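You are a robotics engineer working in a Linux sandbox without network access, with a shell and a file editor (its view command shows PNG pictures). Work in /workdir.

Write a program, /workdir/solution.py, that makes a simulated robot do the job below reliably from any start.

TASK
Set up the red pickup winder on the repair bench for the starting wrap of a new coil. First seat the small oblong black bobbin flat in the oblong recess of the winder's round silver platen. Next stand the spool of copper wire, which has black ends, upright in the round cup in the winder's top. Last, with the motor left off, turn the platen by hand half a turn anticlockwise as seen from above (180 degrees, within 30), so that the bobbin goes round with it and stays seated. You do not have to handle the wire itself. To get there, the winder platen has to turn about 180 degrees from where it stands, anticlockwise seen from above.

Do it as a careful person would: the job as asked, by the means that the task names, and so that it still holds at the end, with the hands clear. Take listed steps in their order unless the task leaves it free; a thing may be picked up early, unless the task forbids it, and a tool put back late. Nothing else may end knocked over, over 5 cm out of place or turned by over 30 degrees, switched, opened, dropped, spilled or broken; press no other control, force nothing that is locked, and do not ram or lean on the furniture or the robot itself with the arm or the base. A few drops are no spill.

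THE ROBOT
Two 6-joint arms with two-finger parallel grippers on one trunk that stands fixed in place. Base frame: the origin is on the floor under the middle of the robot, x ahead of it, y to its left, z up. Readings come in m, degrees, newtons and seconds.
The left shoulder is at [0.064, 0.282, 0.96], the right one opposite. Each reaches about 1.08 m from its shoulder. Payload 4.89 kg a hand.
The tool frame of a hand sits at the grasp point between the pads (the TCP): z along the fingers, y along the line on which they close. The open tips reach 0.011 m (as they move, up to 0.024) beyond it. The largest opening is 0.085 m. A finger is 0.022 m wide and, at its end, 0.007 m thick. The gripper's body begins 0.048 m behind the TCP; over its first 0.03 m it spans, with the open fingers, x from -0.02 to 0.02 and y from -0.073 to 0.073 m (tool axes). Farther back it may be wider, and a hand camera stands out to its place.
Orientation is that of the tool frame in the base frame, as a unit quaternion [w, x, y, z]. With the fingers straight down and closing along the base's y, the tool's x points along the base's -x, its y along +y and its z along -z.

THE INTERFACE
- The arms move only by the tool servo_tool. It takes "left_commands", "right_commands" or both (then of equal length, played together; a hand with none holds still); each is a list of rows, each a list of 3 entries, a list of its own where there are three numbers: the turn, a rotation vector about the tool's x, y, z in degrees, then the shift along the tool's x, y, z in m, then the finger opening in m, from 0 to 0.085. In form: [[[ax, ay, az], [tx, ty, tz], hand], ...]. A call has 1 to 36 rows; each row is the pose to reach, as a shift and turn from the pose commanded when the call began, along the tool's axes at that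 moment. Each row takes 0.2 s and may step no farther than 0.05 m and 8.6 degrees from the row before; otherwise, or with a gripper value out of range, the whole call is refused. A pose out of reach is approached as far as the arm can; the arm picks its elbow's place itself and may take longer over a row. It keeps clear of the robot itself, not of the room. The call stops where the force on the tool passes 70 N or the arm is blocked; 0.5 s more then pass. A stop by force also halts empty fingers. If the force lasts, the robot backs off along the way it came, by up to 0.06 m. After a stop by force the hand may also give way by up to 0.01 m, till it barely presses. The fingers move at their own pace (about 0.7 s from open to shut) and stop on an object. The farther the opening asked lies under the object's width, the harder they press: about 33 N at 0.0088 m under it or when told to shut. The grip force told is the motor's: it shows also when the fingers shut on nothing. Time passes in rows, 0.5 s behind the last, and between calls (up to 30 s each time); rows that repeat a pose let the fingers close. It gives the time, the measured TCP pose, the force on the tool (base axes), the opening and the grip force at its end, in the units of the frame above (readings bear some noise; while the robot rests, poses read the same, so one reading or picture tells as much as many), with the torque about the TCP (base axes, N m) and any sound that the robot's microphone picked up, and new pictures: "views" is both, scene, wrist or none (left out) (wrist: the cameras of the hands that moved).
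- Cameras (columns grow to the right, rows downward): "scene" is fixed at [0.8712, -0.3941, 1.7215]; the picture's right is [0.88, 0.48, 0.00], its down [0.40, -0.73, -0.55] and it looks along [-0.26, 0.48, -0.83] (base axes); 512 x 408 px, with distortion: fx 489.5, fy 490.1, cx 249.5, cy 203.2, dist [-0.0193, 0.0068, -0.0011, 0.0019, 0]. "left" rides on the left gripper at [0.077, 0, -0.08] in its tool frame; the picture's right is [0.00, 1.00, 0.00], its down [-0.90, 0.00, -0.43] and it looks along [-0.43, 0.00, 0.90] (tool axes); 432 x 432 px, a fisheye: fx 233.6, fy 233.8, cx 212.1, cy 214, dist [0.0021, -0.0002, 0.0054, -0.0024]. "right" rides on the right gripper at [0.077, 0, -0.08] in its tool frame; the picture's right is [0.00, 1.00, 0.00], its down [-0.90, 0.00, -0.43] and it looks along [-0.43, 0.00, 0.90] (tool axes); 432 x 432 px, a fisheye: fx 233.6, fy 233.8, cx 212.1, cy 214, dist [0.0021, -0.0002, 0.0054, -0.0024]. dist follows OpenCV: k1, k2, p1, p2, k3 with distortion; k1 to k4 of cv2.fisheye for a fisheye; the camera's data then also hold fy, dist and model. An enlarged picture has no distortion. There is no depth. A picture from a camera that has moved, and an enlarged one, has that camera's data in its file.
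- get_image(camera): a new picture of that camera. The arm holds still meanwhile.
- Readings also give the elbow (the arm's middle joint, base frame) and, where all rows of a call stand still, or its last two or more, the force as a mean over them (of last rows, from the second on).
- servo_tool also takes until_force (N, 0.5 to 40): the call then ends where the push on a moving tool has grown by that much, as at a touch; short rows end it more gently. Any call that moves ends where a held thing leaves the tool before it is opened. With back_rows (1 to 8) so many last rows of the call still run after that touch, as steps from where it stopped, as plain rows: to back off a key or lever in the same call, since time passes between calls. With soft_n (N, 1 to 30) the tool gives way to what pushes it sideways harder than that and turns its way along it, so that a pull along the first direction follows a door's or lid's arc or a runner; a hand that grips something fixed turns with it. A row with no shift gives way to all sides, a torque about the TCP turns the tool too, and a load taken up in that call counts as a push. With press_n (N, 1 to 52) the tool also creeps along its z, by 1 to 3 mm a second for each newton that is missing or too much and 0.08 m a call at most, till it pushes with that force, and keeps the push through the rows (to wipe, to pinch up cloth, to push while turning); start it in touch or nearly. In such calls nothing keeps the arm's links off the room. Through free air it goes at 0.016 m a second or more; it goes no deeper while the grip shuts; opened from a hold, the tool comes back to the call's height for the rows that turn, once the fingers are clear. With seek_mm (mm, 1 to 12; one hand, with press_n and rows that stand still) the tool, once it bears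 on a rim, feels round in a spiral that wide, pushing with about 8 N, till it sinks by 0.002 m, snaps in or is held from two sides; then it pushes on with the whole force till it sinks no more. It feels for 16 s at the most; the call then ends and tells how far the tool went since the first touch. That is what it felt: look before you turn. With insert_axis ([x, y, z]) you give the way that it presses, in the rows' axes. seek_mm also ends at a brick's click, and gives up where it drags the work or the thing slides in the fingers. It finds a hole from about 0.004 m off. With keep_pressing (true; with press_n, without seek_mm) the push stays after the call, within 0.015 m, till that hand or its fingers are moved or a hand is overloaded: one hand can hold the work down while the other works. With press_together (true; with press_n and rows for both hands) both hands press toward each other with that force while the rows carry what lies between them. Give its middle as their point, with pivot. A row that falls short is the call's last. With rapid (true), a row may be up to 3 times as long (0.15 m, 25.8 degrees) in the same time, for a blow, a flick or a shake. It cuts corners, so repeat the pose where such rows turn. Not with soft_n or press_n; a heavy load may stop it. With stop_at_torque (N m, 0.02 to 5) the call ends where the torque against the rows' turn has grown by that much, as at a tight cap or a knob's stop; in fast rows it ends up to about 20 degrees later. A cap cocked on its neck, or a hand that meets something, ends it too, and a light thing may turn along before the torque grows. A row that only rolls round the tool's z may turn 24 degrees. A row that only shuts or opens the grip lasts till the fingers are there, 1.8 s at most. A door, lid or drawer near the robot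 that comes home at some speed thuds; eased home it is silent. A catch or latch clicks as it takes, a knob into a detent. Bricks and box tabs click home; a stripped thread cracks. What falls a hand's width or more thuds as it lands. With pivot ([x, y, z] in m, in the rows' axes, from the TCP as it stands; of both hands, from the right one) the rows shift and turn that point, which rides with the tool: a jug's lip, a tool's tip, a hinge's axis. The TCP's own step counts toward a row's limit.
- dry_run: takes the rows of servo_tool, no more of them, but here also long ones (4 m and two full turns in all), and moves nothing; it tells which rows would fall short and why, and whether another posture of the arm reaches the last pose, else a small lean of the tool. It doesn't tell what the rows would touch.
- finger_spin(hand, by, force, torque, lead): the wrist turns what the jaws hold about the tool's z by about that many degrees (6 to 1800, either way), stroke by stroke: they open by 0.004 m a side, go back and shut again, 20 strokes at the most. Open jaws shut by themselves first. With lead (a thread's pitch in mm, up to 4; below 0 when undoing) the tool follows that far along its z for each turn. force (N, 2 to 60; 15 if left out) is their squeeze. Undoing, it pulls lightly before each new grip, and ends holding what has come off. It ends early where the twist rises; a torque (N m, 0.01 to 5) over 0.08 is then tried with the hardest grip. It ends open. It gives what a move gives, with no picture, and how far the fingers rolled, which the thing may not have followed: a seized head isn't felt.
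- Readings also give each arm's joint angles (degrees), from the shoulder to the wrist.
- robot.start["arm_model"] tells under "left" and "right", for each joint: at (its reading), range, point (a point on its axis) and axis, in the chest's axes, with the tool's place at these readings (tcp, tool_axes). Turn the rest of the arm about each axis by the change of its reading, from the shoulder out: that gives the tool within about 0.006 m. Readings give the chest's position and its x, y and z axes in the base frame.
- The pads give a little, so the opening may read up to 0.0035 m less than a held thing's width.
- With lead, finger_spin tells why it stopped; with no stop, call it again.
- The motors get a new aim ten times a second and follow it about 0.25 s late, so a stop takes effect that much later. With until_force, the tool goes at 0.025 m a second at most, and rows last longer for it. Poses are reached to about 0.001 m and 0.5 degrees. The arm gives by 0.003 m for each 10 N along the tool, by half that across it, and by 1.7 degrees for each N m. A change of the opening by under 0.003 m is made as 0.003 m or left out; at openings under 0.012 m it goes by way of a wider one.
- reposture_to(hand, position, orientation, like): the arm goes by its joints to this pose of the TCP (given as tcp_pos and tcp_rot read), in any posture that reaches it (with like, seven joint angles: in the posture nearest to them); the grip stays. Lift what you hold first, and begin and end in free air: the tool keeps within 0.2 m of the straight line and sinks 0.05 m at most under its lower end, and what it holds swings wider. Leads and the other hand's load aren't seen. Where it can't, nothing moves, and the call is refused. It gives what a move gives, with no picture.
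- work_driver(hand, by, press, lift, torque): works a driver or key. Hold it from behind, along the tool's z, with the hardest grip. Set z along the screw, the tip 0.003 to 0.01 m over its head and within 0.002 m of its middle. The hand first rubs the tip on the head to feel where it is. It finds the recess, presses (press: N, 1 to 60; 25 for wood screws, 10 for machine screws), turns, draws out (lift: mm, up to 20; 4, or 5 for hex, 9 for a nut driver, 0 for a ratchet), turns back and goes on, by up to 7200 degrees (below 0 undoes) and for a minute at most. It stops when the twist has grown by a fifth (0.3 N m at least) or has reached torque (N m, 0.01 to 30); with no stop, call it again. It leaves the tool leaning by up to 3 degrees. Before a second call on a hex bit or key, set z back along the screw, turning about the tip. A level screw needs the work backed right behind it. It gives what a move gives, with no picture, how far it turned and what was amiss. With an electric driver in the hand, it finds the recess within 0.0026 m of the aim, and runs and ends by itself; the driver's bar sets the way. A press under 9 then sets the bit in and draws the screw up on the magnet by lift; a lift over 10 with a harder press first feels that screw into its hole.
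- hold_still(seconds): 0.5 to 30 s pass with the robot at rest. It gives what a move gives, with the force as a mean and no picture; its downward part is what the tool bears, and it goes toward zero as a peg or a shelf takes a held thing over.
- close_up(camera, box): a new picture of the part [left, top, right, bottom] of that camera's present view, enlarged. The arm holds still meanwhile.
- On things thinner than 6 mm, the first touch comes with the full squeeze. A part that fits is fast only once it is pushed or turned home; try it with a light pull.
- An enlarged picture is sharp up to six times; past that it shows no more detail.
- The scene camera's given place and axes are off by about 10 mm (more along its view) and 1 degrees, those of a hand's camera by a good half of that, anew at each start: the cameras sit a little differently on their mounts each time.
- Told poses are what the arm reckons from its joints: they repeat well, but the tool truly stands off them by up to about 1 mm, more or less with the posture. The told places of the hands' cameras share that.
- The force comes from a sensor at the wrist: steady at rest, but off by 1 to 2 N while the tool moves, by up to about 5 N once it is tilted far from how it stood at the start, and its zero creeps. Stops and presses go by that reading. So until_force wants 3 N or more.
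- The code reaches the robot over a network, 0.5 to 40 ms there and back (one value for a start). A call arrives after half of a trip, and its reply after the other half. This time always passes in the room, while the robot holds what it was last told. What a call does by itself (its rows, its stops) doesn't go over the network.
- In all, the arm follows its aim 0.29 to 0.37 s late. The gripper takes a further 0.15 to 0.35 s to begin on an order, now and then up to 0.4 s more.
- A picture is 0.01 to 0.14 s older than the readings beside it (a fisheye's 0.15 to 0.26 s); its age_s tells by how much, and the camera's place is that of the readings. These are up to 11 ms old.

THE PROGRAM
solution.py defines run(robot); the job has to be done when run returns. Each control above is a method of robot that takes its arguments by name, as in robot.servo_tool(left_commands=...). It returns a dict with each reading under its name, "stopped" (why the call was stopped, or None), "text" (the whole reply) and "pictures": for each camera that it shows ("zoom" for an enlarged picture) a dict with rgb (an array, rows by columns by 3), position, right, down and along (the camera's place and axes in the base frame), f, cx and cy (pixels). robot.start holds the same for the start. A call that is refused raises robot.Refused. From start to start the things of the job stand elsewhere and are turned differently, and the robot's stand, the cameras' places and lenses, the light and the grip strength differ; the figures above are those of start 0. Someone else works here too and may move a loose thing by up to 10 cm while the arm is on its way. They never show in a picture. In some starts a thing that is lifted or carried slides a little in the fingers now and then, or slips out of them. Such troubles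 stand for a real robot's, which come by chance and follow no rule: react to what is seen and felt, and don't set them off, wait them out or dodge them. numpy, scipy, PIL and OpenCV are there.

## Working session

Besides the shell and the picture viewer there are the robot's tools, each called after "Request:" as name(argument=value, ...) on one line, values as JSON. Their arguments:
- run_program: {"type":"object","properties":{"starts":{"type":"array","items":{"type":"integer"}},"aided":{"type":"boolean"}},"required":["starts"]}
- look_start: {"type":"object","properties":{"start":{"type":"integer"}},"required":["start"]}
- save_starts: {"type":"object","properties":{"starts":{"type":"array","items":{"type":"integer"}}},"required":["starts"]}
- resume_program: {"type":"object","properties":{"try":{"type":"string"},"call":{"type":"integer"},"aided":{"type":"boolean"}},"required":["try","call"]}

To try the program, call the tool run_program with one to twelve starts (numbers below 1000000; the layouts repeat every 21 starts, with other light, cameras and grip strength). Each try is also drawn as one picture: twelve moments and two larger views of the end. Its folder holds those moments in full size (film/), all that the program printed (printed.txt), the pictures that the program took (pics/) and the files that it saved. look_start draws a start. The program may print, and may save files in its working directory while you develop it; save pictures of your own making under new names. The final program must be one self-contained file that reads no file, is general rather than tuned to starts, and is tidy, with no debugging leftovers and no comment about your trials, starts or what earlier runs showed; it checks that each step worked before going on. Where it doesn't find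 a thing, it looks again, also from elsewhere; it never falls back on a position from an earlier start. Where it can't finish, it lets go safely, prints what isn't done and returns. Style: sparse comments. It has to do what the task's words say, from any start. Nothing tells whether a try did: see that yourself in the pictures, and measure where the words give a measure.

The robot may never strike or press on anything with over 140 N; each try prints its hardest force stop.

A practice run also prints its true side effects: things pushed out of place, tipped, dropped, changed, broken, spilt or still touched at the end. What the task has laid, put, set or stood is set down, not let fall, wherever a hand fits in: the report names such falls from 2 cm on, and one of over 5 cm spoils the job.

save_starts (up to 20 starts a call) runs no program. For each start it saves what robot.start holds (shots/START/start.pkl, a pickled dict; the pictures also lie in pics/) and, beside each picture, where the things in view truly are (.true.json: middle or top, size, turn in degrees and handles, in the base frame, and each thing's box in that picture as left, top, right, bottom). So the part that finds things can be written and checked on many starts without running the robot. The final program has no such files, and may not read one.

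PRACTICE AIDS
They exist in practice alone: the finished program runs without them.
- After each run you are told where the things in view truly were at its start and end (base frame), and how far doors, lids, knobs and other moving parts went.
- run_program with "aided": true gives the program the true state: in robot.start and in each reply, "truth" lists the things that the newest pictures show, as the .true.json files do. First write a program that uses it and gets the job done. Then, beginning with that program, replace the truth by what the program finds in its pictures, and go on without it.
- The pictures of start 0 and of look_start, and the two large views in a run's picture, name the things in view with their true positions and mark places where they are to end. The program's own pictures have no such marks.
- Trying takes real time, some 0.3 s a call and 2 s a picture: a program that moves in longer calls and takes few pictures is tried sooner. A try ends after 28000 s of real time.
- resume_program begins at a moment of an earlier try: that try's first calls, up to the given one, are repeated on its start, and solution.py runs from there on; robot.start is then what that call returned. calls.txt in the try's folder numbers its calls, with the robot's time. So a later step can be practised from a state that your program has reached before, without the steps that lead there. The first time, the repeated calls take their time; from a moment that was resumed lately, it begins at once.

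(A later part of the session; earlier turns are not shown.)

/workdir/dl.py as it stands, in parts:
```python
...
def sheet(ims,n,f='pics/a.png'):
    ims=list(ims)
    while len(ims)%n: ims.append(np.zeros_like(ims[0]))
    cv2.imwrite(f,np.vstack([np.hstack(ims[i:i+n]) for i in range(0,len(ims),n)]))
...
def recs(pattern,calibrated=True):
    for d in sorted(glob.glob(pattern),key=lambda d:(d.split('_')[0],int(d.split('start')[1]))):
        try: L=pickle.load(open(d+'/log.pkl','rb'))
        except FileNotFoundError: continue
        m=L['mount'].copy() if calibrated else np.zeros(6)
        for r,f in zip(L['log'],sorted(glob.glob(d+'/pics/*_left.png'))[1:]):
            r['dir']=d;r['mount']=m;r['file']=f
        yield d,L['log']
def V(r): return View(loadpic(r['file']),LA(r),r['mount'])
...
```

View /workdir/pics/a.png

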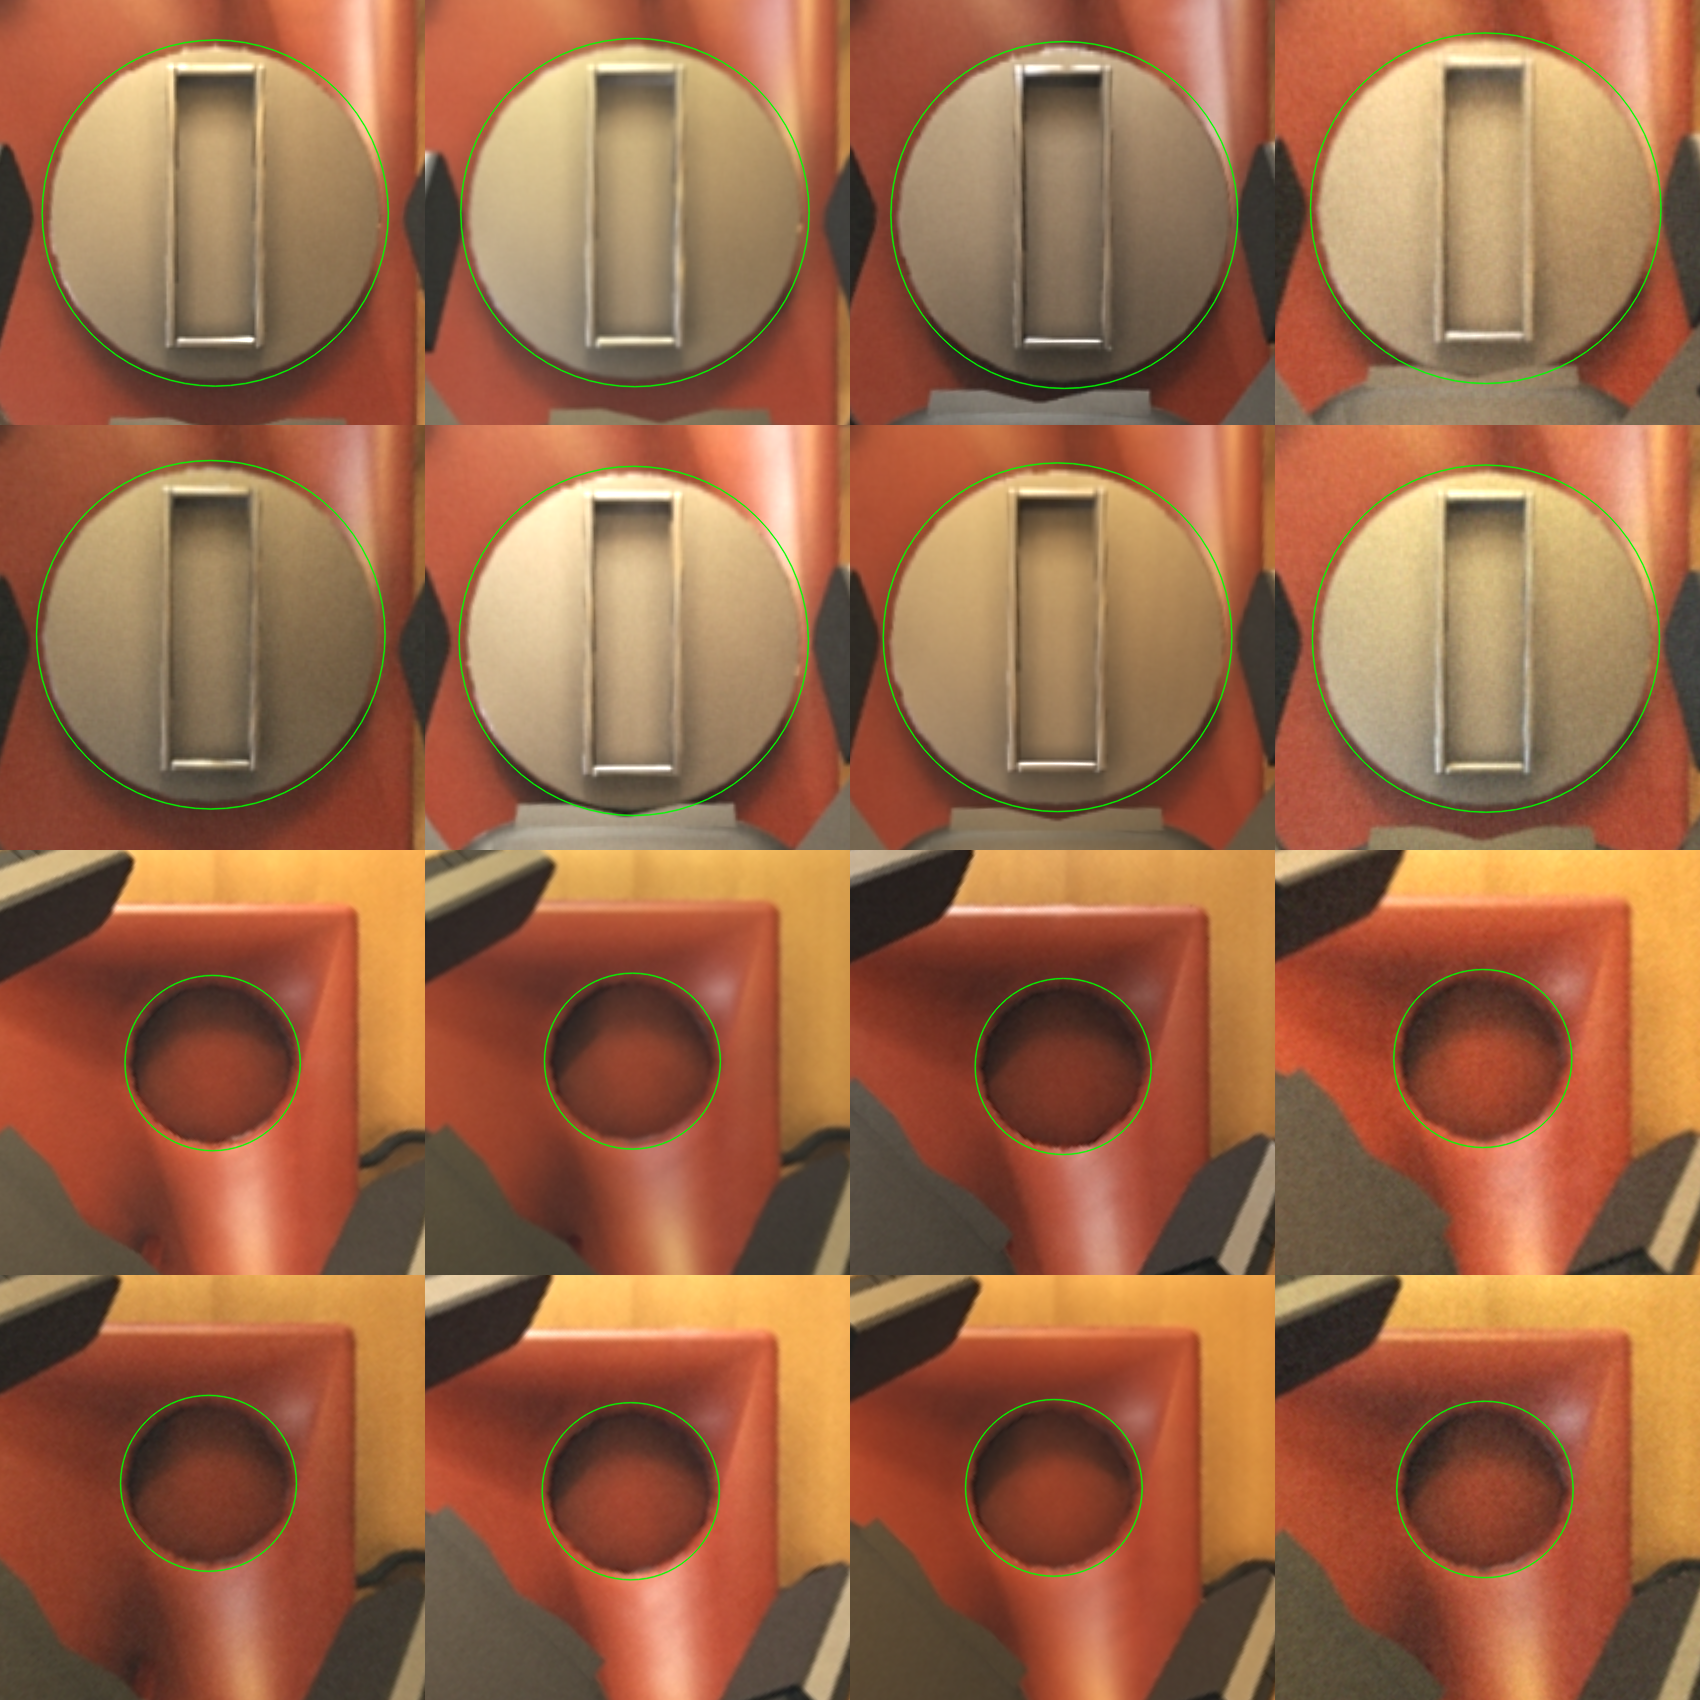

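```bash
cd /workdir; cat > t3.py <<'EOF'
from dl import *
A=[]
for d,log in recs('runs/01[01]_*'):
    if d[-6:] not in ('start1','start3','start4','start8'): continue
    for tag in ('low '+B,'lifted '+B,'carried '+B,'over '+B,'down '+B,'placed '+B,'turned'):
        r=[r for r in log if r['tag']==tag][-1];v=V(r)
        im=cv2.resize(v.picture['rgb'][190:400,146:286,::-1],None,fx=2,fy=2,interpolation=cv2.INTER_CUBIC)
        A.append(np.uint8(255*(im/255)**0.75))
sheet(A,7)
EOF
python3 t3.py
```

```text
(no output)
```

View /workdir/pics/a.png

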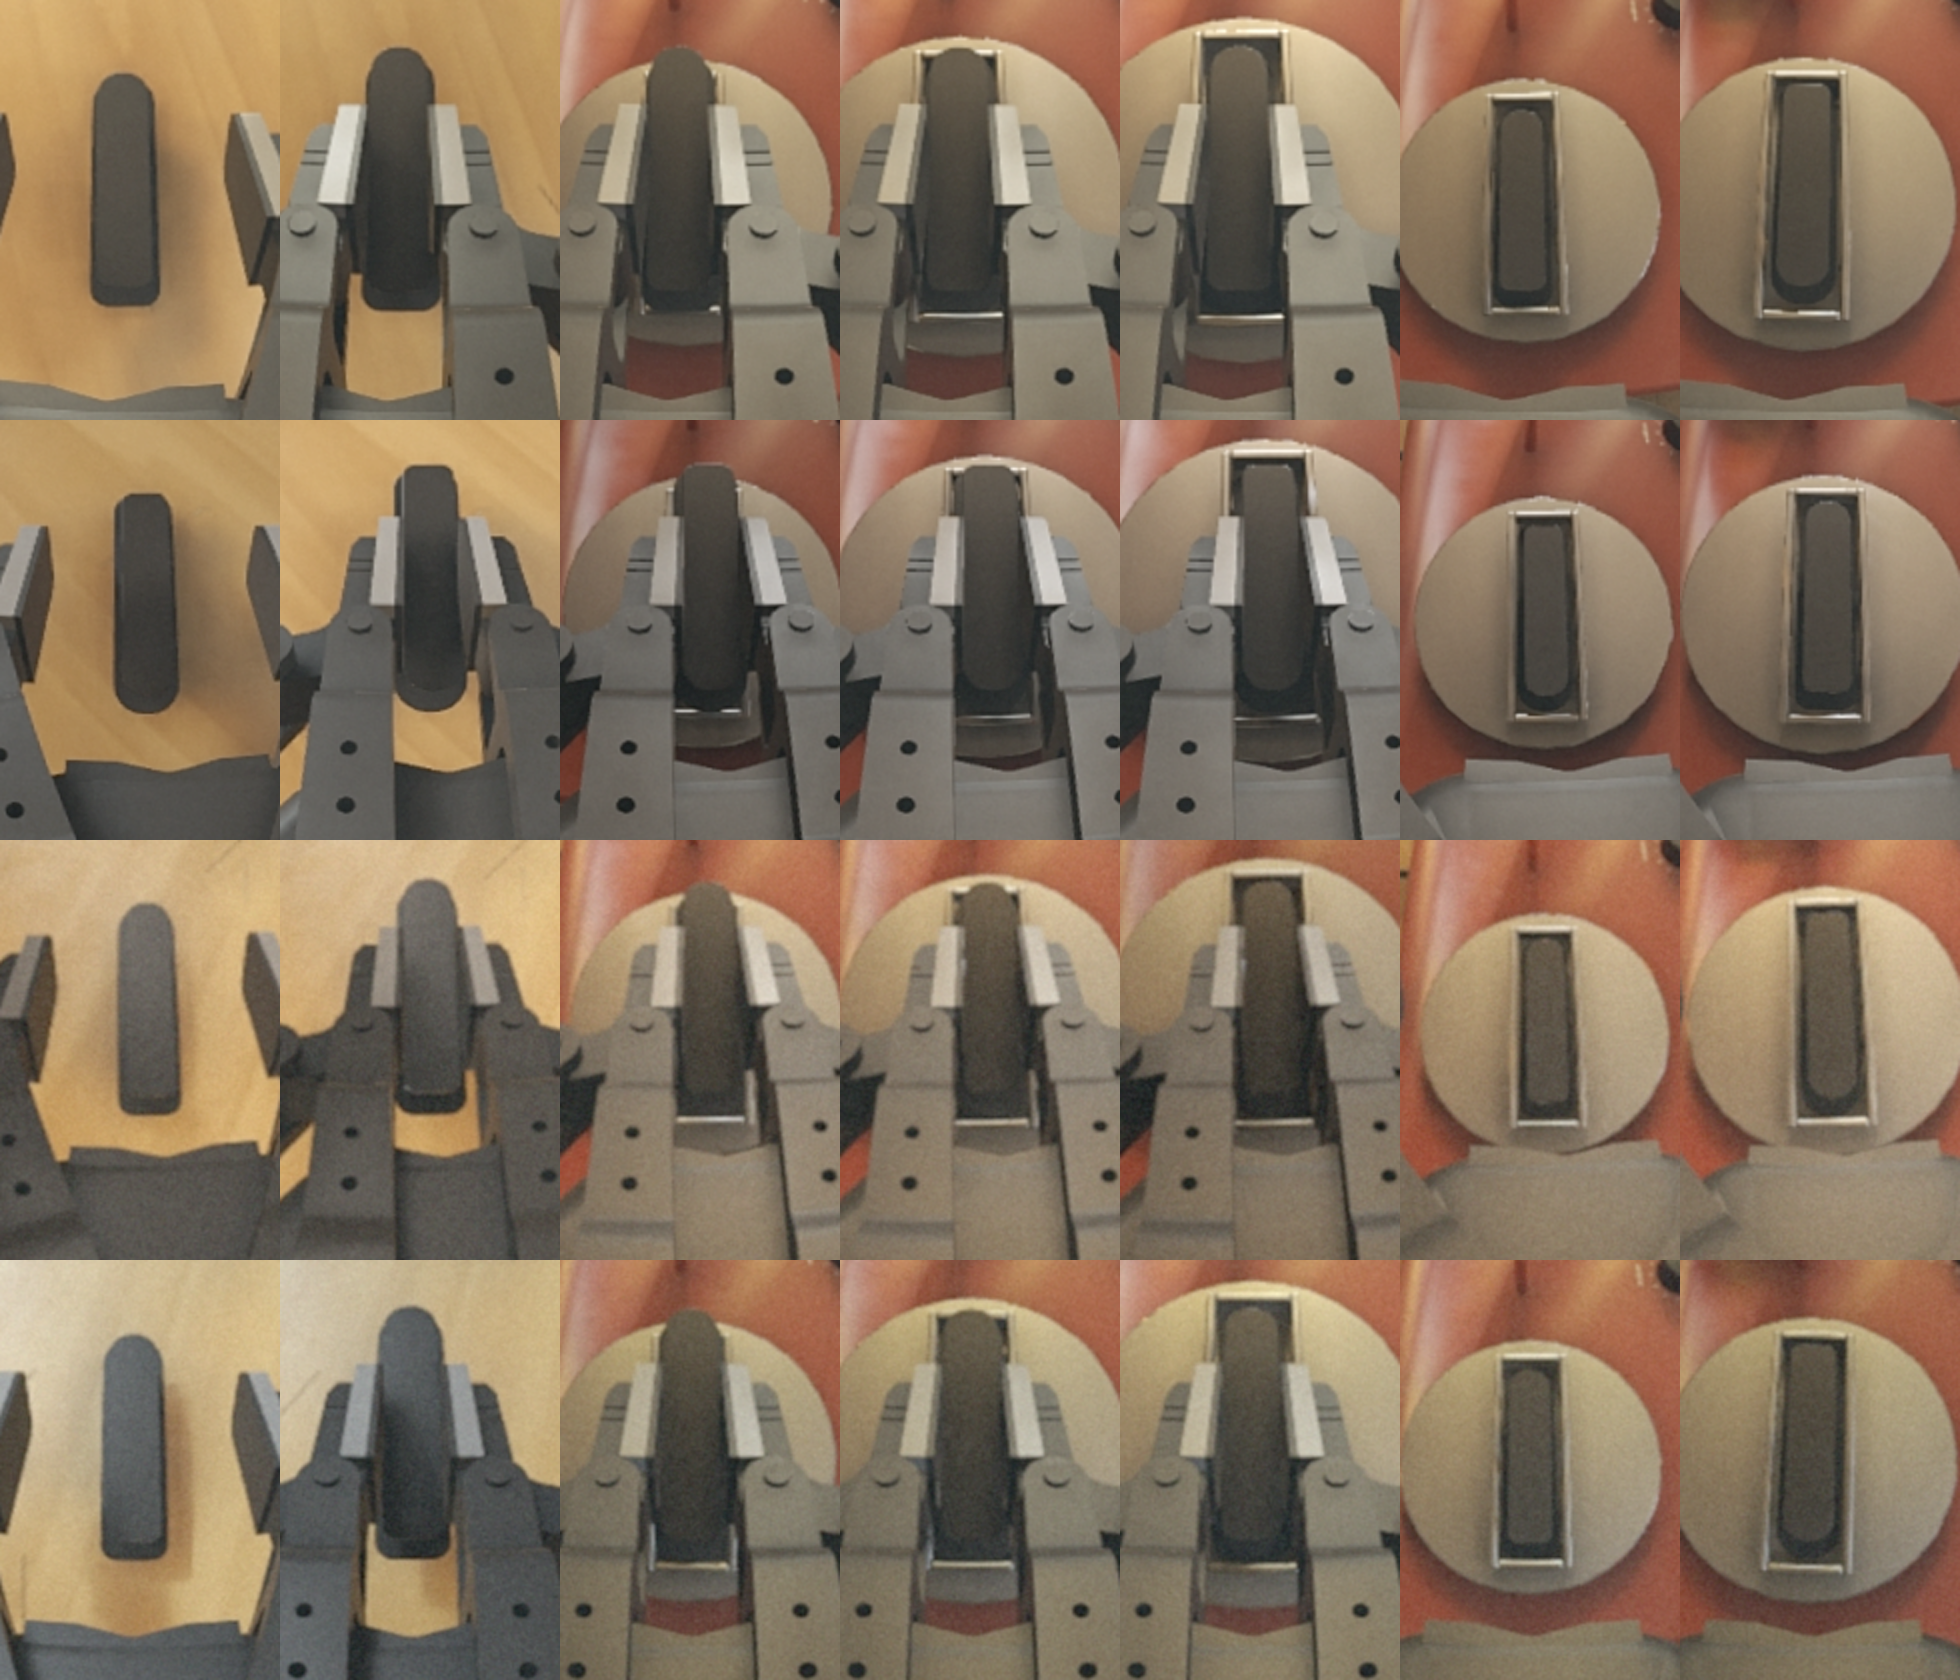

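```bash
cd /workdir && ls && cat src/a_head.py src/b_arm.py
```

```text
cal0.py
dl.py
ex.py
gather.py
geo.py
kin.py
lib0.py
main.py
mont.py
mot0.py
ov.py
pics
runs
shots
solution.py
src
start0
t1.py
t2.py
t3.py
t_kin.py
t_mask.py
t_plan.py
t_plan2.py
t_see.py
x3.npy
"""Seat the bobbin in the winder's platen, stand the spool in its cup, turn the platen half a turn.

A pose is (x, y, z, yaw, lean): the camera side of the hand faces yaw, and a positive lean points
the fingers that way too. The left arm does the work and looks with its own camera.
"""
import itertools

import cv2
import numpy as np
from scipy.ndimage import gaussian_filter1d
from scipy.optimize import least_squares
from scipy.sparse.csgraph import dijkstra
from scipy.spatial.distance import cdist
from scipy.spatial.transform import Rotation

UP = np.array([0.0, 0.0, 1.0])
OPEN = 0.085
PAD_CORNER = np.array([-0.011, 0.0, 0.024])
CAMERA = np.array([0.077, 0.0, -0.08])
CAMERA_SIGHT = np.array([-0.43, 0.0, 0.903])

BENCH_TOP, WINDER_TOP, PLATEN_TOP, CUP_FLOOR = 0.82, 0.88, 0.893, 0.865
CUP_OFFSET = np.array([0.025, -0.15, 0.0])

# Boxes (x0, x1, y0, y1, z0, z1) about the platen's axis, in the winder's axes.
FURNITURE = np.array([
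    [-0.65, 0.18, -0.27, 1.20, 0.00, 0.820],    # bench
    [-0.125, 0.075, -0.20, 0.085, 0.80, 0.880],  # winder
    [-0.045, 0.045, -0.045, 0.045, 0.80, 0.903],  # platen
    [0.00, 0.01, -0.095, -0.085, 0.80, 0.911],  # wire guide
    [-0.11, -0.06, -0.19, -0.01, 0.80, 0.897],  # controls
    [-0.38, -0.30, -0.10, 0.36, 0.80, 0.834],   # patch leads
    [-0.10, 0.08, 0.10, 0.35, 0.80, 0.905],     # valve tester
    [-0.45, 0.18, 0.36, 1.20, 0.80, 0.980],     # tall instruments
    [0.035, 0.40, -0.25, 1.20, 1.175, 2.000],   # shelf
    [0.035, 0.40, -0.25, -0.225, 1.13, 2.000],  # shelf side
    [0.20, 0.60, -2.00, 2.00, 0.00, 3.000],     # wall
    [-0.39, -0.28, -0.90, -0.42, 0.00, 1.090],  # microphone stand
])
CLUTTER = np.array([
    [-0.255, -0.155, -0.04, 0.16, 0.80, 0.906],  # tray of valves
    [-0.30, -0.16, 0.17, 0.36, 0.80, 0.900],     # small testers
])
# The same in the base frame: beam, mast, left shoulder and the parked right arm.
BODY = np.array([
    [-0.30, 0.19, -0.70, 0.70, 0.00, 0.85],
    [-0.30, 0.09, -0.08, 0.08, 0.00, 2.00],
    [-0.10, 0.16, 0.20, 0.52, 0.00, 1.04],
    [-0.30, 0.16, -0.60, -0.20, 0.00, 1.50],
    [0.00, 0.42, -0.60, -0.34, 1.20, 1.70],
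])


class Trouble(Exception):
    pass


def unit(v):
    return v / np.linalg.norm(v, axis=-1, keepdims=True)


def wrap(degrees, period=360.0):
    return (degrees + period / 2) % period - period / 2


def angle_about(axis, a, b):
    return np.degrees(np.arctan2((np.cross(a, b) * axis).sum(-1), (a * b).sum(-1)))


def spin(yaw):
    return Rotation.from_euler("z", yaw, degrees=True).as_matrix()


def attitude(yaw, lean):
    angles = np.stack(np.broadcast_arrays(yaw, -lean, 180.0), -1)
    return Rotation.from_euler("ZYX", angles, degrees=True).as_matrix()


def pose_at(point, yaw, lean, tool_point=(0.0, 0.0, 0.0)):
    return np.r_[point - attitude(yaw, lean) @ tool_point, yaw, lean]


def raised(pose, height):
    return pose + [0, 0, height, 0, 0]


def between(a, b, step):
    n = int(max(np.linalg.norm((b - a)[:3]) / step, np.linalg.norm((b - a)[3:]) / 6)) + 1
    return np.linspace(a, b, n + 1)[1:]


def hand_spheres(opening):
    """Rows (x, y, z, radius) in the tool frame."""
    side, tip = opening / 2, 0.024 - 0.013 * (opening / OPEN) ** 2.4
    half = [(0.005, side + 0.004, tip - 0.006, 0.007), (-0.005, side + 0.004, tip - 0.006, 0.007),
            (0, side + 0.008, tip - 0.020, 0.013), (0, side + 0.012, tip - 0.036, 0.015),
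            (0, 0.5 * side + 0.032, -0.045, 0.022), (0, 0.2 * side + 0.040, -0.070, 0.024), (0, 0.018, -0.074, 0.032)]
    middle = [(-0.033, 0, -0.095, 0.028), (0.077, 0, -0.085, 0.03)]
    wrist = [(0, 0, z, 0.045) for z in (-0.12, -0.165, -0.21, -0.255)]
    return np.array(half + [(x, -y, z, r) for x, y, z, r in half] + middle + wrist)


class Planner:
    """Reach and clearance of the left arm."""

    def __init__(self, start):
        model = start["arm_model"]["left"]
        joints = [0, 1, 3, 4, 5, 6]
        point = np.array(model["point"])[joints]
        across, link = np.array(model["axis"])[[1, 5]]
        flat = lambda v: np.linalg.norm(v - across * (v @ across))
        self.limits = np.array(model["range"])[joints] + [4, -4]
        self.limits[2] = 14, 150
        self.base = point[0] + start["chest position"]
        self.upper, self.fore = flat(point[2] - point[1]), flat(point[3] - point[2])
        self.link = (point[5] - point[4]) @ link
        self.hand = (model["tcp"] - point[4]) @ np.array(model["tool_axes"][2])
        self.offset = (point[4] - point[0]) @ across
        self.winder = None
        self.loose = {}

    def posture(self, poses):
        """Joint angles, tool axes and spheres along the links; NaN where a pose is out of reach."""
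        R = attitude(poses[:, 3], poses[:, 4])
        x, z = R[:, :, 0], R[:, :, 2]
        wrist = poses[:, :3] - self.hand * z - self.base
        with np.errstate(invalid="ignore"):
            heading = np.arctan2(wrist[:, 1], wrist[:, 0]) - np.arcsin(self.offset / np.hypot(*wrist.T[:2]))
            ahead = np.stack([np.cos(heading), np.sin(heading), 0 * heading], 1)
            across = np.cross(UP, ahead)
            link = unit(np.cross(z, across))
            knuckle = wrist - self.link * link
            out, high = (knuckle * ahead).sum(1), knuckle[:, 2]
            bend = np.arccos((out ** 2 + high ** 2 - self.upper ** 2 - self.fore ** 2) / (2 * self.upper * self.fore))
        lift = np.arctan2(out, high) - np.arctan2(self.fore * np.sin(bend), self.upper + self.fore * np.cos(bend))
        pitch = np.degrees(lift + bend) + 90 - angle_about(across, UP, link)
        joints = np.stack([-np.degrees(heading), np.degrees(lift), np.degrees(bend), 100 + wrap(pitch - 100),
                           angle_about(link, -across, z), angle_about(-z, -link, x)], 1)
        elbow = self.upper * (np.sin(lift)[:, None] * ahead + np.cos(lift)[:, None] * UP)
        end = knuckle - self.offset * across
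        links = [elbow * s + self.offset * across for s in (0.3, 0.5, 0.7, 0.9)]
        links += [elbow + (end - elbow) * s for s in np.linspace(0, 1, 7)]
        links += [(end + knuckle) / 2, knuckle, knuckle - 0.02 * link, (knuckle + wrist) / 2]
        return joints, R, np.stack(links, 1) + self.base

    def clearance(self, poses, opening, load=None, fingers=True):
        """The least gap to anything at each pose; -1 where the arm cannot take it."""
        joints, R, links = self.posture(poses)
        spheres = hand_spheres(opening)
        if not fingers:
            spheres = spheres[spheres[:, 2] < -0.04]
        own = len(spheres)
        if load is not None:
            spheres = np.vstack([spheres, load])
        hand = poses[:, None, :3] + np.einsum("nij,kj->nki", R, spheres[:, :3])
        centres = np.concatenate([links[:, 4:], hand], 1)
        radii = np.r_[np.full(links.shape[1] - 4, 0.05), spheres[:, 3]]

        def gap(points, sizes, boxes):
            outside = np.maximum(boxes[:, ::2] - points[:, :, None], points[:, :, None] - boxes[:, 1::2])
            return (np.linalg.norm(np.maximum(outside, 0), axis=3).min(2) - sizes).min(1)

        gaps = [gap(centres, radii, BODY)]
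        pairs = np.linalg.norm(hand[:, :own - 2, None] - links[:, None, :10], axis=3)
        gaps.append((pairs.min(2) - spheres[:own - 2, 3] - 0.05).min(1))
        if self.winder is not None:
            local = (centres - self.winder[0] * [1, 1, 0]) @ spin(self.winder[1])
            gaps.append(gap(local, radii, np.vstack([FURNITURE, CLUTTER])))
        for thing in self.loose.values():
            gaps.append((np.linalg.norm(centres[:, :, None] - thing[:, :3], axis=3) - thing[:, 3]
                         - radii[:, None]).min((1, 2)))
        allowed = ((joints > self.limits[:, 0]) & (joints < self.limits[:, 1])).all(1)
        return np.where(allowed, np.min(gaps, 0), -1.0)

    def unwound(self, pose):
        """The pose with its yaw counted from the heading at which the wrist's roll has its stops."""
        wrist = pose[:3] - self.hand * attitude(*pose[3:])[:, 2] - self.base
        stop = np.degrees(np.arctan2(wrist[1], wrist[0]) - np.arcsin(max(self.offset / np.hypot(*wrist[:2]), -1)))
        return np.r_[pose[:3], stop + (pose[3] - stop) % 360, pose[4]]

    def route(self, start, goal, opening, load=None, margin=0.015):
        """Corner poses of a short free way, by a lazily checked road map; a load is kept low."""
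        ends = np.array([self.unwound(start), self.unwound(goal)])
        need = np.minimum(self.clearance(ends, opening, load) - 0.002, margin)
        if need[1] < -0.5:
            return None
        draw = np.random.default_rng(0).uniform
        low, high = ends.min(0), ends.max(0)
        nodes = np.vstack([draw(low - [0.15, 0.15, 0, 0, 0], high + [0.1, 0.15, 0.12, 0, 0], (300, 5)),
                           draw([0.3, -0.15, 0.9, low[3], low[4]], [0.7, 0.3, 1.15, high[3], high[4]], (200, 5))]
                          + [raised(ends, h) for h in (0.02, 0.04, 0.06, 0.09, 0.12)])
        nodes = np.vstack([ends, nodes[self.clearance(nodes, opening, load) > margin][-250:]])
        scaled = nodes * [1, 1, 1, 0.001, 0.002]
        cost = cdist(scaled, scaled) + 0.02
        if load is not None:
            cost *= 1 + 8 * np.maximum(np.add.outer(nodes[:, 2], nodes[:, 2]) / 2 - BENCH_TOP, 0)
        free = set()
        for _ in range(600):
            before = dijkstra(cost, indices=1, return_predecessors=True)[1]
            if before[0] < 0:
                return None
            way = [0]
            while way[-1] != 1:
                way.append(before[way[-1]])
            for a, b in set(zip(way, way[1:])) - free:
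                poses = np.vstack([nodes[a], between(nodes[a], nodes[b], 0.012)])
                slack = (cdist(poses[:, :3], ends[:, :3]) * 0.15 + need).min(1)
                smooth = np.abs(np.diff(self.posture(poses)[0], axis=0)).max() < 25
                if smooth and (self.clearance(poses, opening, load) > np.minimum(slack, margin)).all():
                    free.add((a, b))
                else:
                    cost[a, b] = cost[b, a] = 0
            if free.issuperset(zip(way, way[1:])):
                return nodes[way]
        return None


class Arm:
    def __init__(self, robot, side):
        self.robot, self.side, self.grip = robot, side, OPEN
        self.read(robot.start)

    def read(self, reply):
        w, x, y, z = reply[f"{self.side}_tcp_rot"]
        self.axes = R = Rotation.from_quat([x, y, z, w]).as_matrix()
        yaw = np.degrees(np.arctan2(R[0, 1], -R[1, 1]))
        self.pose = np.r_[reply[f"{self.side}_tcp_pos"], yaw, np.degrees(np.arctan2(R[2, 0], -R[2, 2]))]
        self.opening = reply[f"{self.side}_opening"]
        self.force = np.array(reply[f"{self.side}_force"])

    def play(self, poses, **options):
        """Runs through the poses, one a row; returns why the arm stopped short, or None."""
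        origin, axes = self.pose[:3], self.axes
        for first in range(0, len(poses), 36):
            part = np.array(poses[first:first + 36])
            R = attitude(part[:, 3], part[:, 4])
            turns = Rotation.from_matrix(axes.T @ R).as_rotvec(degrees=True)
            rows = [[turn.tolist(), shift.tolist(), self.grip] for turn, shift in zip(turns, (part[:, :3] - origin) @ axes)]
            reply = self.robot.servo_tool(**{f"{self.side}_commands": rows}, **options)
            self.read(reply)
            if reply["stopped"]:
                return reply["stopped"]
            origin, axes = part[-1, :3], R[-1]
        return None

    def move(self, *corners, step=0.035, **options):
        poses = [self.pose]
        for corner in corners:
            line = between(poses[-1], np.r_[corner[:3], poses[-1][3] + wrap(corner[3] - poses[-1][3]), corner[4]], step)
            poses += list(line) + [line[-1]]
        return self.play(poses[1:] + poses[-1:] * 2, **options)

    def follow(self, way, step):
        way = way + [0, 0, 0, 360 * round((self.pose[3] - way[0, 3]) / 360), 0]
        lines = [between(a, b, step) for a, b in zip(way, way[1:])]
        return self.play([pose for line in lines for pose in (*line, line[-1])] + [way[-1]] * 2)

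        self.grip = opening
        self.read(self.robot.servo_tool(**{f"{self.side}_commands": [[[0, 0, 0], [0, 0, 0], opening]]}))
```

```bash
cd /workdir && cat src/c_see.py src/d_find.py
```

```text
def oblong(length, width, z, n=9):
    angles = np.linspace(-np.pi / 2, np.pi / 2, n)
    end = np.stack([(length - width) / 2 + width / 2 * np.cos(angles), width / 2 * np.sin(angles), np.full(n, z)], 1)
    return np.vstack([end, end * [-1, -1, 1]])


def ring(radius, z, n=40):
    angles = np.arange(n) * 2 * np.pi / n
    return np.stack([radius * np.cos(angles), radius * np.sin(angles), np.full(n, z)], 1)


BOBBIN = np.vstack([oblong(0.080, 0.022, -0.009), oblong(0.080, 0.022, -0.007), oblong(0.076, 0.018, 0.009)])
SPOOL = np.vstack([ring(0.027, 0.027), ring(0.027, -0.027)])
PLATEN = np.vstack([ring(0.0548, -0.001), ring(0.0548, -0.005)])


def paleness(rgb):
    return rgb[..., 0] - 0.5 * rgb[..., 2]


def redness(rgb):
    return 250 * (rgb[..., 0] - rgb[..., 1]) / (rgb.sum(-1) + 30)


def brightness(rgb):
    return rgb.mean(-1)


class View:
    """A picture from the hand's camera; mount is the shared estimate of how that camera really sits."""

    def __init__(self, picture, arm, mount):
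        self.picture, self.mount = picture, mount
        self.rgb = picture["rgb"].astype(np.float32)
        self.told = np.array(picture["position"]), np.stack([picture[k] for k in ("right", "down", "along")], 1)
        self.tcp, self.tool = arm.pose[:3], arm.axes
        self.fingers = hand_spheres(arm.opening)[:14]

    def camera(self):
        origin, axes = self.told
        return origin + axes @ self.mount[:3], axes @ Rotation.from_rotvec(self.mount[3:]).as_matrix()

    def project(self, points):
        origin, axes = self.camera()
        local = (points - origin) @ axes
        p = self.picture
        off = np.hypot(local[..., 0], local[..., 1]) + 1e-12
        angle = np.arctan2(off, local[..., 2])
        scale = angle * np.polyval([*p["dist"][::-1], 1], np.minimum(angle, 1.2) ** 2) / off
        return local[..., :2] * scale[..., None] * [p["f"], p["fy"]] + [p["cx"], p["cy"]]

    def sample(self, image, pixels):
        return cv2.remap(image, pixels.astype(np.float32), None, cv2.INTER_LINEAR, borderMode=cv2.BORDER_REPLICATE)

    def shows(self, points, margin=0.0):
        pixels, size = self.project(points), np.array(self.rgb.shape[1::-1])
        seen = ((pixels > 2) & (pixels < size - 3)).all(-1) & (np.linalg.norm(pixels - size / 2, axis=-1) < 0.56 * size[0])
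        origin = self.camera()[0]
        rays = unit(points - origin)
        for sphere in self.fingers:
            centre = self.tcp + self.tool @ sphere[:3] - origin
            along = rays @ centre
            seen &= (along < 0) | (centre @ centre - along ** 2 > (sphere[3] + margin) ** 2)
        return seen

    def plan(self, centre, half, cell, margin=0.004):
        """The picture laid onto the level plane through centre: colours, what of it is seen, and the points."""
        steps = np.arange(-int(half / cell), int(half / cell) + 1) * cell
        points = centre + np.stack(np.meshgrid(steps, steps, [0.0]), -1)[:, :, 0]
        return self.sample(self.rgb, self.project(points)), self.shows(points, margin), points


def calibrate(views, centre):
    """The camera's shift and turn on its mount, from features that several views share."""
    sift, found = cv2.SIFT_create(contrastThreshold=0.02), []
    for view in views:
        rgb, seen, points = view.plan(centre, 0.22, 0.0007, margin=0.012)
        grey = cv2.createCLAHE(2.0, (4, 4)).apply(brightness(rgb).astype(np.uint8))
        keys, codes = sift.detectAndCompute(grey, seen.astype(np.uint8))
        places = points[0, 0] + np.array([(*key.pt, 0) for key in keys]).reshape(-1, 3) * 0.0007
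        origin, axes = view.camera()
        found.append((places, codes, unit(places - origin) @ axes))
    pairs = [(i, j, *found[i][2][a.queryIdx], *found[j][2][a.trainIdx])
             for i, j in itertools.combinations(range(len(views)), 2) if min(len(found[i][0]), len(found[j][0])) > 2
             for a, b in cv2.BFMatcher().knnMatch(found[i][1], found[j][1], k=2)
             if a.distance < 0.75 * b.distance
             and np.linalg.norm(found[i][0][a.queryIdx] - found[j][0][a.trainIdx]) < 0.05]
    pairs = np.array(pairs).reshape(-1, 8)
    i, j = pairs[:, :2].T.astype(int)
    told_origins, told_axes = (np.array(part) for part in zip(*(view.told for view in views)))

    def errors(mount):
        origins = told_origins + told_axes @ mount[:3]
        axes = told_axes @ Rotation.from_rotvec(mount[3:]).as_matrix()
        a, b = np.einsum("nij,nj->ni", axes[i], pairs[:, 2:5]), np.einsum("nij,nj->ni", axes[j], pairs[:, 5:])
        base = origins[j] - origins[i]
        spread = np.sqrt((np.cross(base, a) ** 2 + np.cross(base, b) ** 2).sum(1))
        return np.r_[233 * (base * np.cross(a, b)).sum(1) / spread, mount * [50, 50, 50, 30, 30, 30]]

    mount = np.zeros(6)
    for scale in (3, 1, 0.4):
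        mount = least_squares(errors, mount, loss="cauchy", f_scale=scale, x_scale=0.01).x
    return mount, int((np.abs(errors(mount)[:-6]) < 1).sum())


def outline_edges(view, image, corners, reach, least, margin):
    """Points along the projected outline of corners, each with the nearest edge where the image rises outwards."""
    pixels = view.project(corners)
    hull = cv2.convexHull(pixels.astype(np.float32), returnPoints=False)[:, 0]
    sides = pixels[np.roll(hull, -1)] - pixels[hull]
    ends = np.r_[0, np.cumsum(np.linalg.norm(sides, axis=1))]
    at = (np.arange(96) + 0.5) * ends[-1] / 96
    side = np.searchsorted(ends, at) - 1
    share = (at - ends[side]) / (ends[side + 1] - ends[side])
    weights = np.zeros((96, len(corners)))
    weights[np.arange(96), hull[side]], weights[np.arange(96), np.roll(hull, -1)[side]] = 1 - share, share
    points = weights @ corners
    start, normals = view.project(points), unit(sides[side] @ [[0, -1], [1, 0]])
    scale = view.picture["f"] / np.linalg.norm(corners.mean(0) - view.camera()[0])
    span = int(max(reach * scale, 2) * 2)
    offsets = np.arange(-span - 4, span + 5) / 2
    profiles = view.sample(image, start[:, None] + offsets[:, None] * normals[:, None])
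    rise = profiles[:, 6:] - profiles[:, :-6]
    offsets = offsets[3:-3]
    best = 1 + (rise * np.exp(-(offsets / span) ** 2))[:, 1:-1].argmax(1)
    before, peak, after = (rise[np.arange(96), best + k] for k in (-1, 0, 1))
    shift = offsets[best] + np.clip((before - after) / np.minimum(before - 2 * peak + after, -1e-6), -1, 1) / 4
    seen = view.shows(points, margin)
    keep = seen & (peak > least)
    return weights[keep], (start + shift[:, None] * normals)[keep], normals[keep], scale, seen.sum()


def fit_outline(views, feature, place, guess, slack, reaches, least=10.0, margin=0.002):
    """Fits the parameters of place(), which gives a solid's corners, to its outline in the views.

    slack is how far each may plausibly lie from its guess. Also returns the share of the outline that fits.
    """
    images = [cv2.GaussianBlur(feature(view.rgb), (0, 0), 0.8) for view in views]
    guess, slack = np.array(guess, float), np.array(slack, float)
    x = guess
    for reach in reaches:
        edges = [outline_edges(view, image, place(x), reach, least, margin) for view, image in zip(views, images)]

        def errors(x):
            corners = place(x)
            gaps = [((view.project(weights @ corners) - targets) * normals).sum(1) / max(scale * 0.0005, 0.6)
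                    for view, (weights, targets, normals, scale, _) in zip(views, edges)]
            return np.concatenate(gaps + [(x - guess) / slack])

        x = least_squares(errors, x, loss="cauchy", f_scale=max(reach / 0.003, 0.7), x_scale=slack).x
    good = (np.abs(errors(x)[:-len(x)]) < 1.5).sum()
    return x, good / max(sum(edge[4] for edge in edges), 48 * len(views))


def best_matches(inside, around, seen, outline, cell, yaws, count):
    """Cells and yaws where inside is high within the outline and around is high on a band round it."""
    half = int(np.abs(outline).max() / cell * 1.2) + 8
    scores = []
    for yaw in yaws:
        shape = np.zeros((2 * half + 1, 2 * half + 1), np.uint8)
        cv2.fillConvexPoly(shape, np.int32(((outline @ spin(yaw).T)[:, :2] / cell + half) * 16), 1, shift=4)
        away = cv2.distanceTransform(1 - shape, cv2.DIST_L2, 3) * cell
        means = []
        for image, part in ((inside, cv2.erode(shape, None) > 0), (around, (away > 0.003) & (away < 0.012))):
            kernel = np.float32(part / part.sum())
            total, cover = (cv2.filter2D(np.float32(a), -1, kernel) for a in (image * seen, seen))
            means.append(total / np.maximum(cover, 0.7))
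        scores.append(means[0] * means[1])
    score, which = np.max(scores, 0), np.argmax(scores, 0)
    peaks = np.argwhere(score == cv2.dilate(score, np.ones((11, 11))))
    peaks = sorted(map(tuple, peaks), key=lambda cell: -score[cell])[:count]
    return [(cell, yaws[which[cell]], score[cell]) for cell in peaks]


def line_direction(image, seen, points, yaws):
    """The yaw along which the edges in a plan picture line up best."""
    down, right = np.gradient(cv2.GaussianBlur(image, (0, 0), 1.0))
    cell = points[0, 1, 0] - points[0, 0, 0]
    where = (points[seen] - points[0, 0])[:, :2] / cell
    slope = np.stack([right[seen], down[seen]], 1)
    slope /= np.sqrt(np.linalg.norm(slope, axis=1, keepdims=True) + 1)

    def sharpness(yaw):
        normal = spin(yaw)[:2, 1]
        across = where @ normal
        sums = np.bincount(np.int32((across - across.min()) * 8 + 0.5), slope @ normal)
        return (gaussian_filter1d(sums, 6, mode="constant") ** 2).sum()

    yaw = max(yaws, key=sharpness)
    return max(yaw + np.arange(-1.5, 1.6, 0.1), key=sharpness)


def ramp(values, low, high):
    return np.clip((values - low) / (high - low), 0, 1)


def find_platen(view):
    """The centre of a grey disc on a red top, or None."""
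    rgb, seen, points = view.plan(np.array([0.85, 0.05, PLATEN_TOP]), 0.45, 0.003)
    red = ramp(redness(rgb), 35, 70)
    for cell, _, score in best_matches(1 - red, red, seen, ring(0.055, 0), 0.003, [0], 3):
        centre, share = fit_platen([view], points[cell], (0.012, 0.006, 0.004))
        if score > 0.3 and share > 0.6:
            return centre
    return None


def fit_platen(views, guess, reaches):
    place = lambda x: PLATEN + [*x, PLATEN_TOP]
    x, share = fit_outline(views, redness, place, guess[:2], [0.02] * 2, reaches)
    return np.r_[x, PLATEN_TOP], share


def fit_cup(view, guess):
    place = lambda x: ring(0.029, WINDER_TOP) + [*x, 0]
    x, share = fit_outline([view], paleness, place, guess[:2], [0.01] * 2, (0.008, 0.003, 0.002), least=3)
    return np.r_[x, CUP_FLOOR], share


def winder_yaw(view, platen):
    rgb, seen, points = view.plan(np.r_[platen[:2] - [0.025, 0.055], WINDER_TOP], 0.17, 0.001)
    return line_direction(redness(rgb), seen, points, np.arange(60, 120, 1.5)) - 90


def recess_yaw(view, platen):
    rgb, seen, points = view.plan(platen + 0.009 * UP, 0.05, 0.0005)
    seen &= np.linalg.norm(points - platen, axis=2) < 0.045
    return line_direction(brightness(rgb), seen, points, np.arange(0, 180, 1.5))
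```

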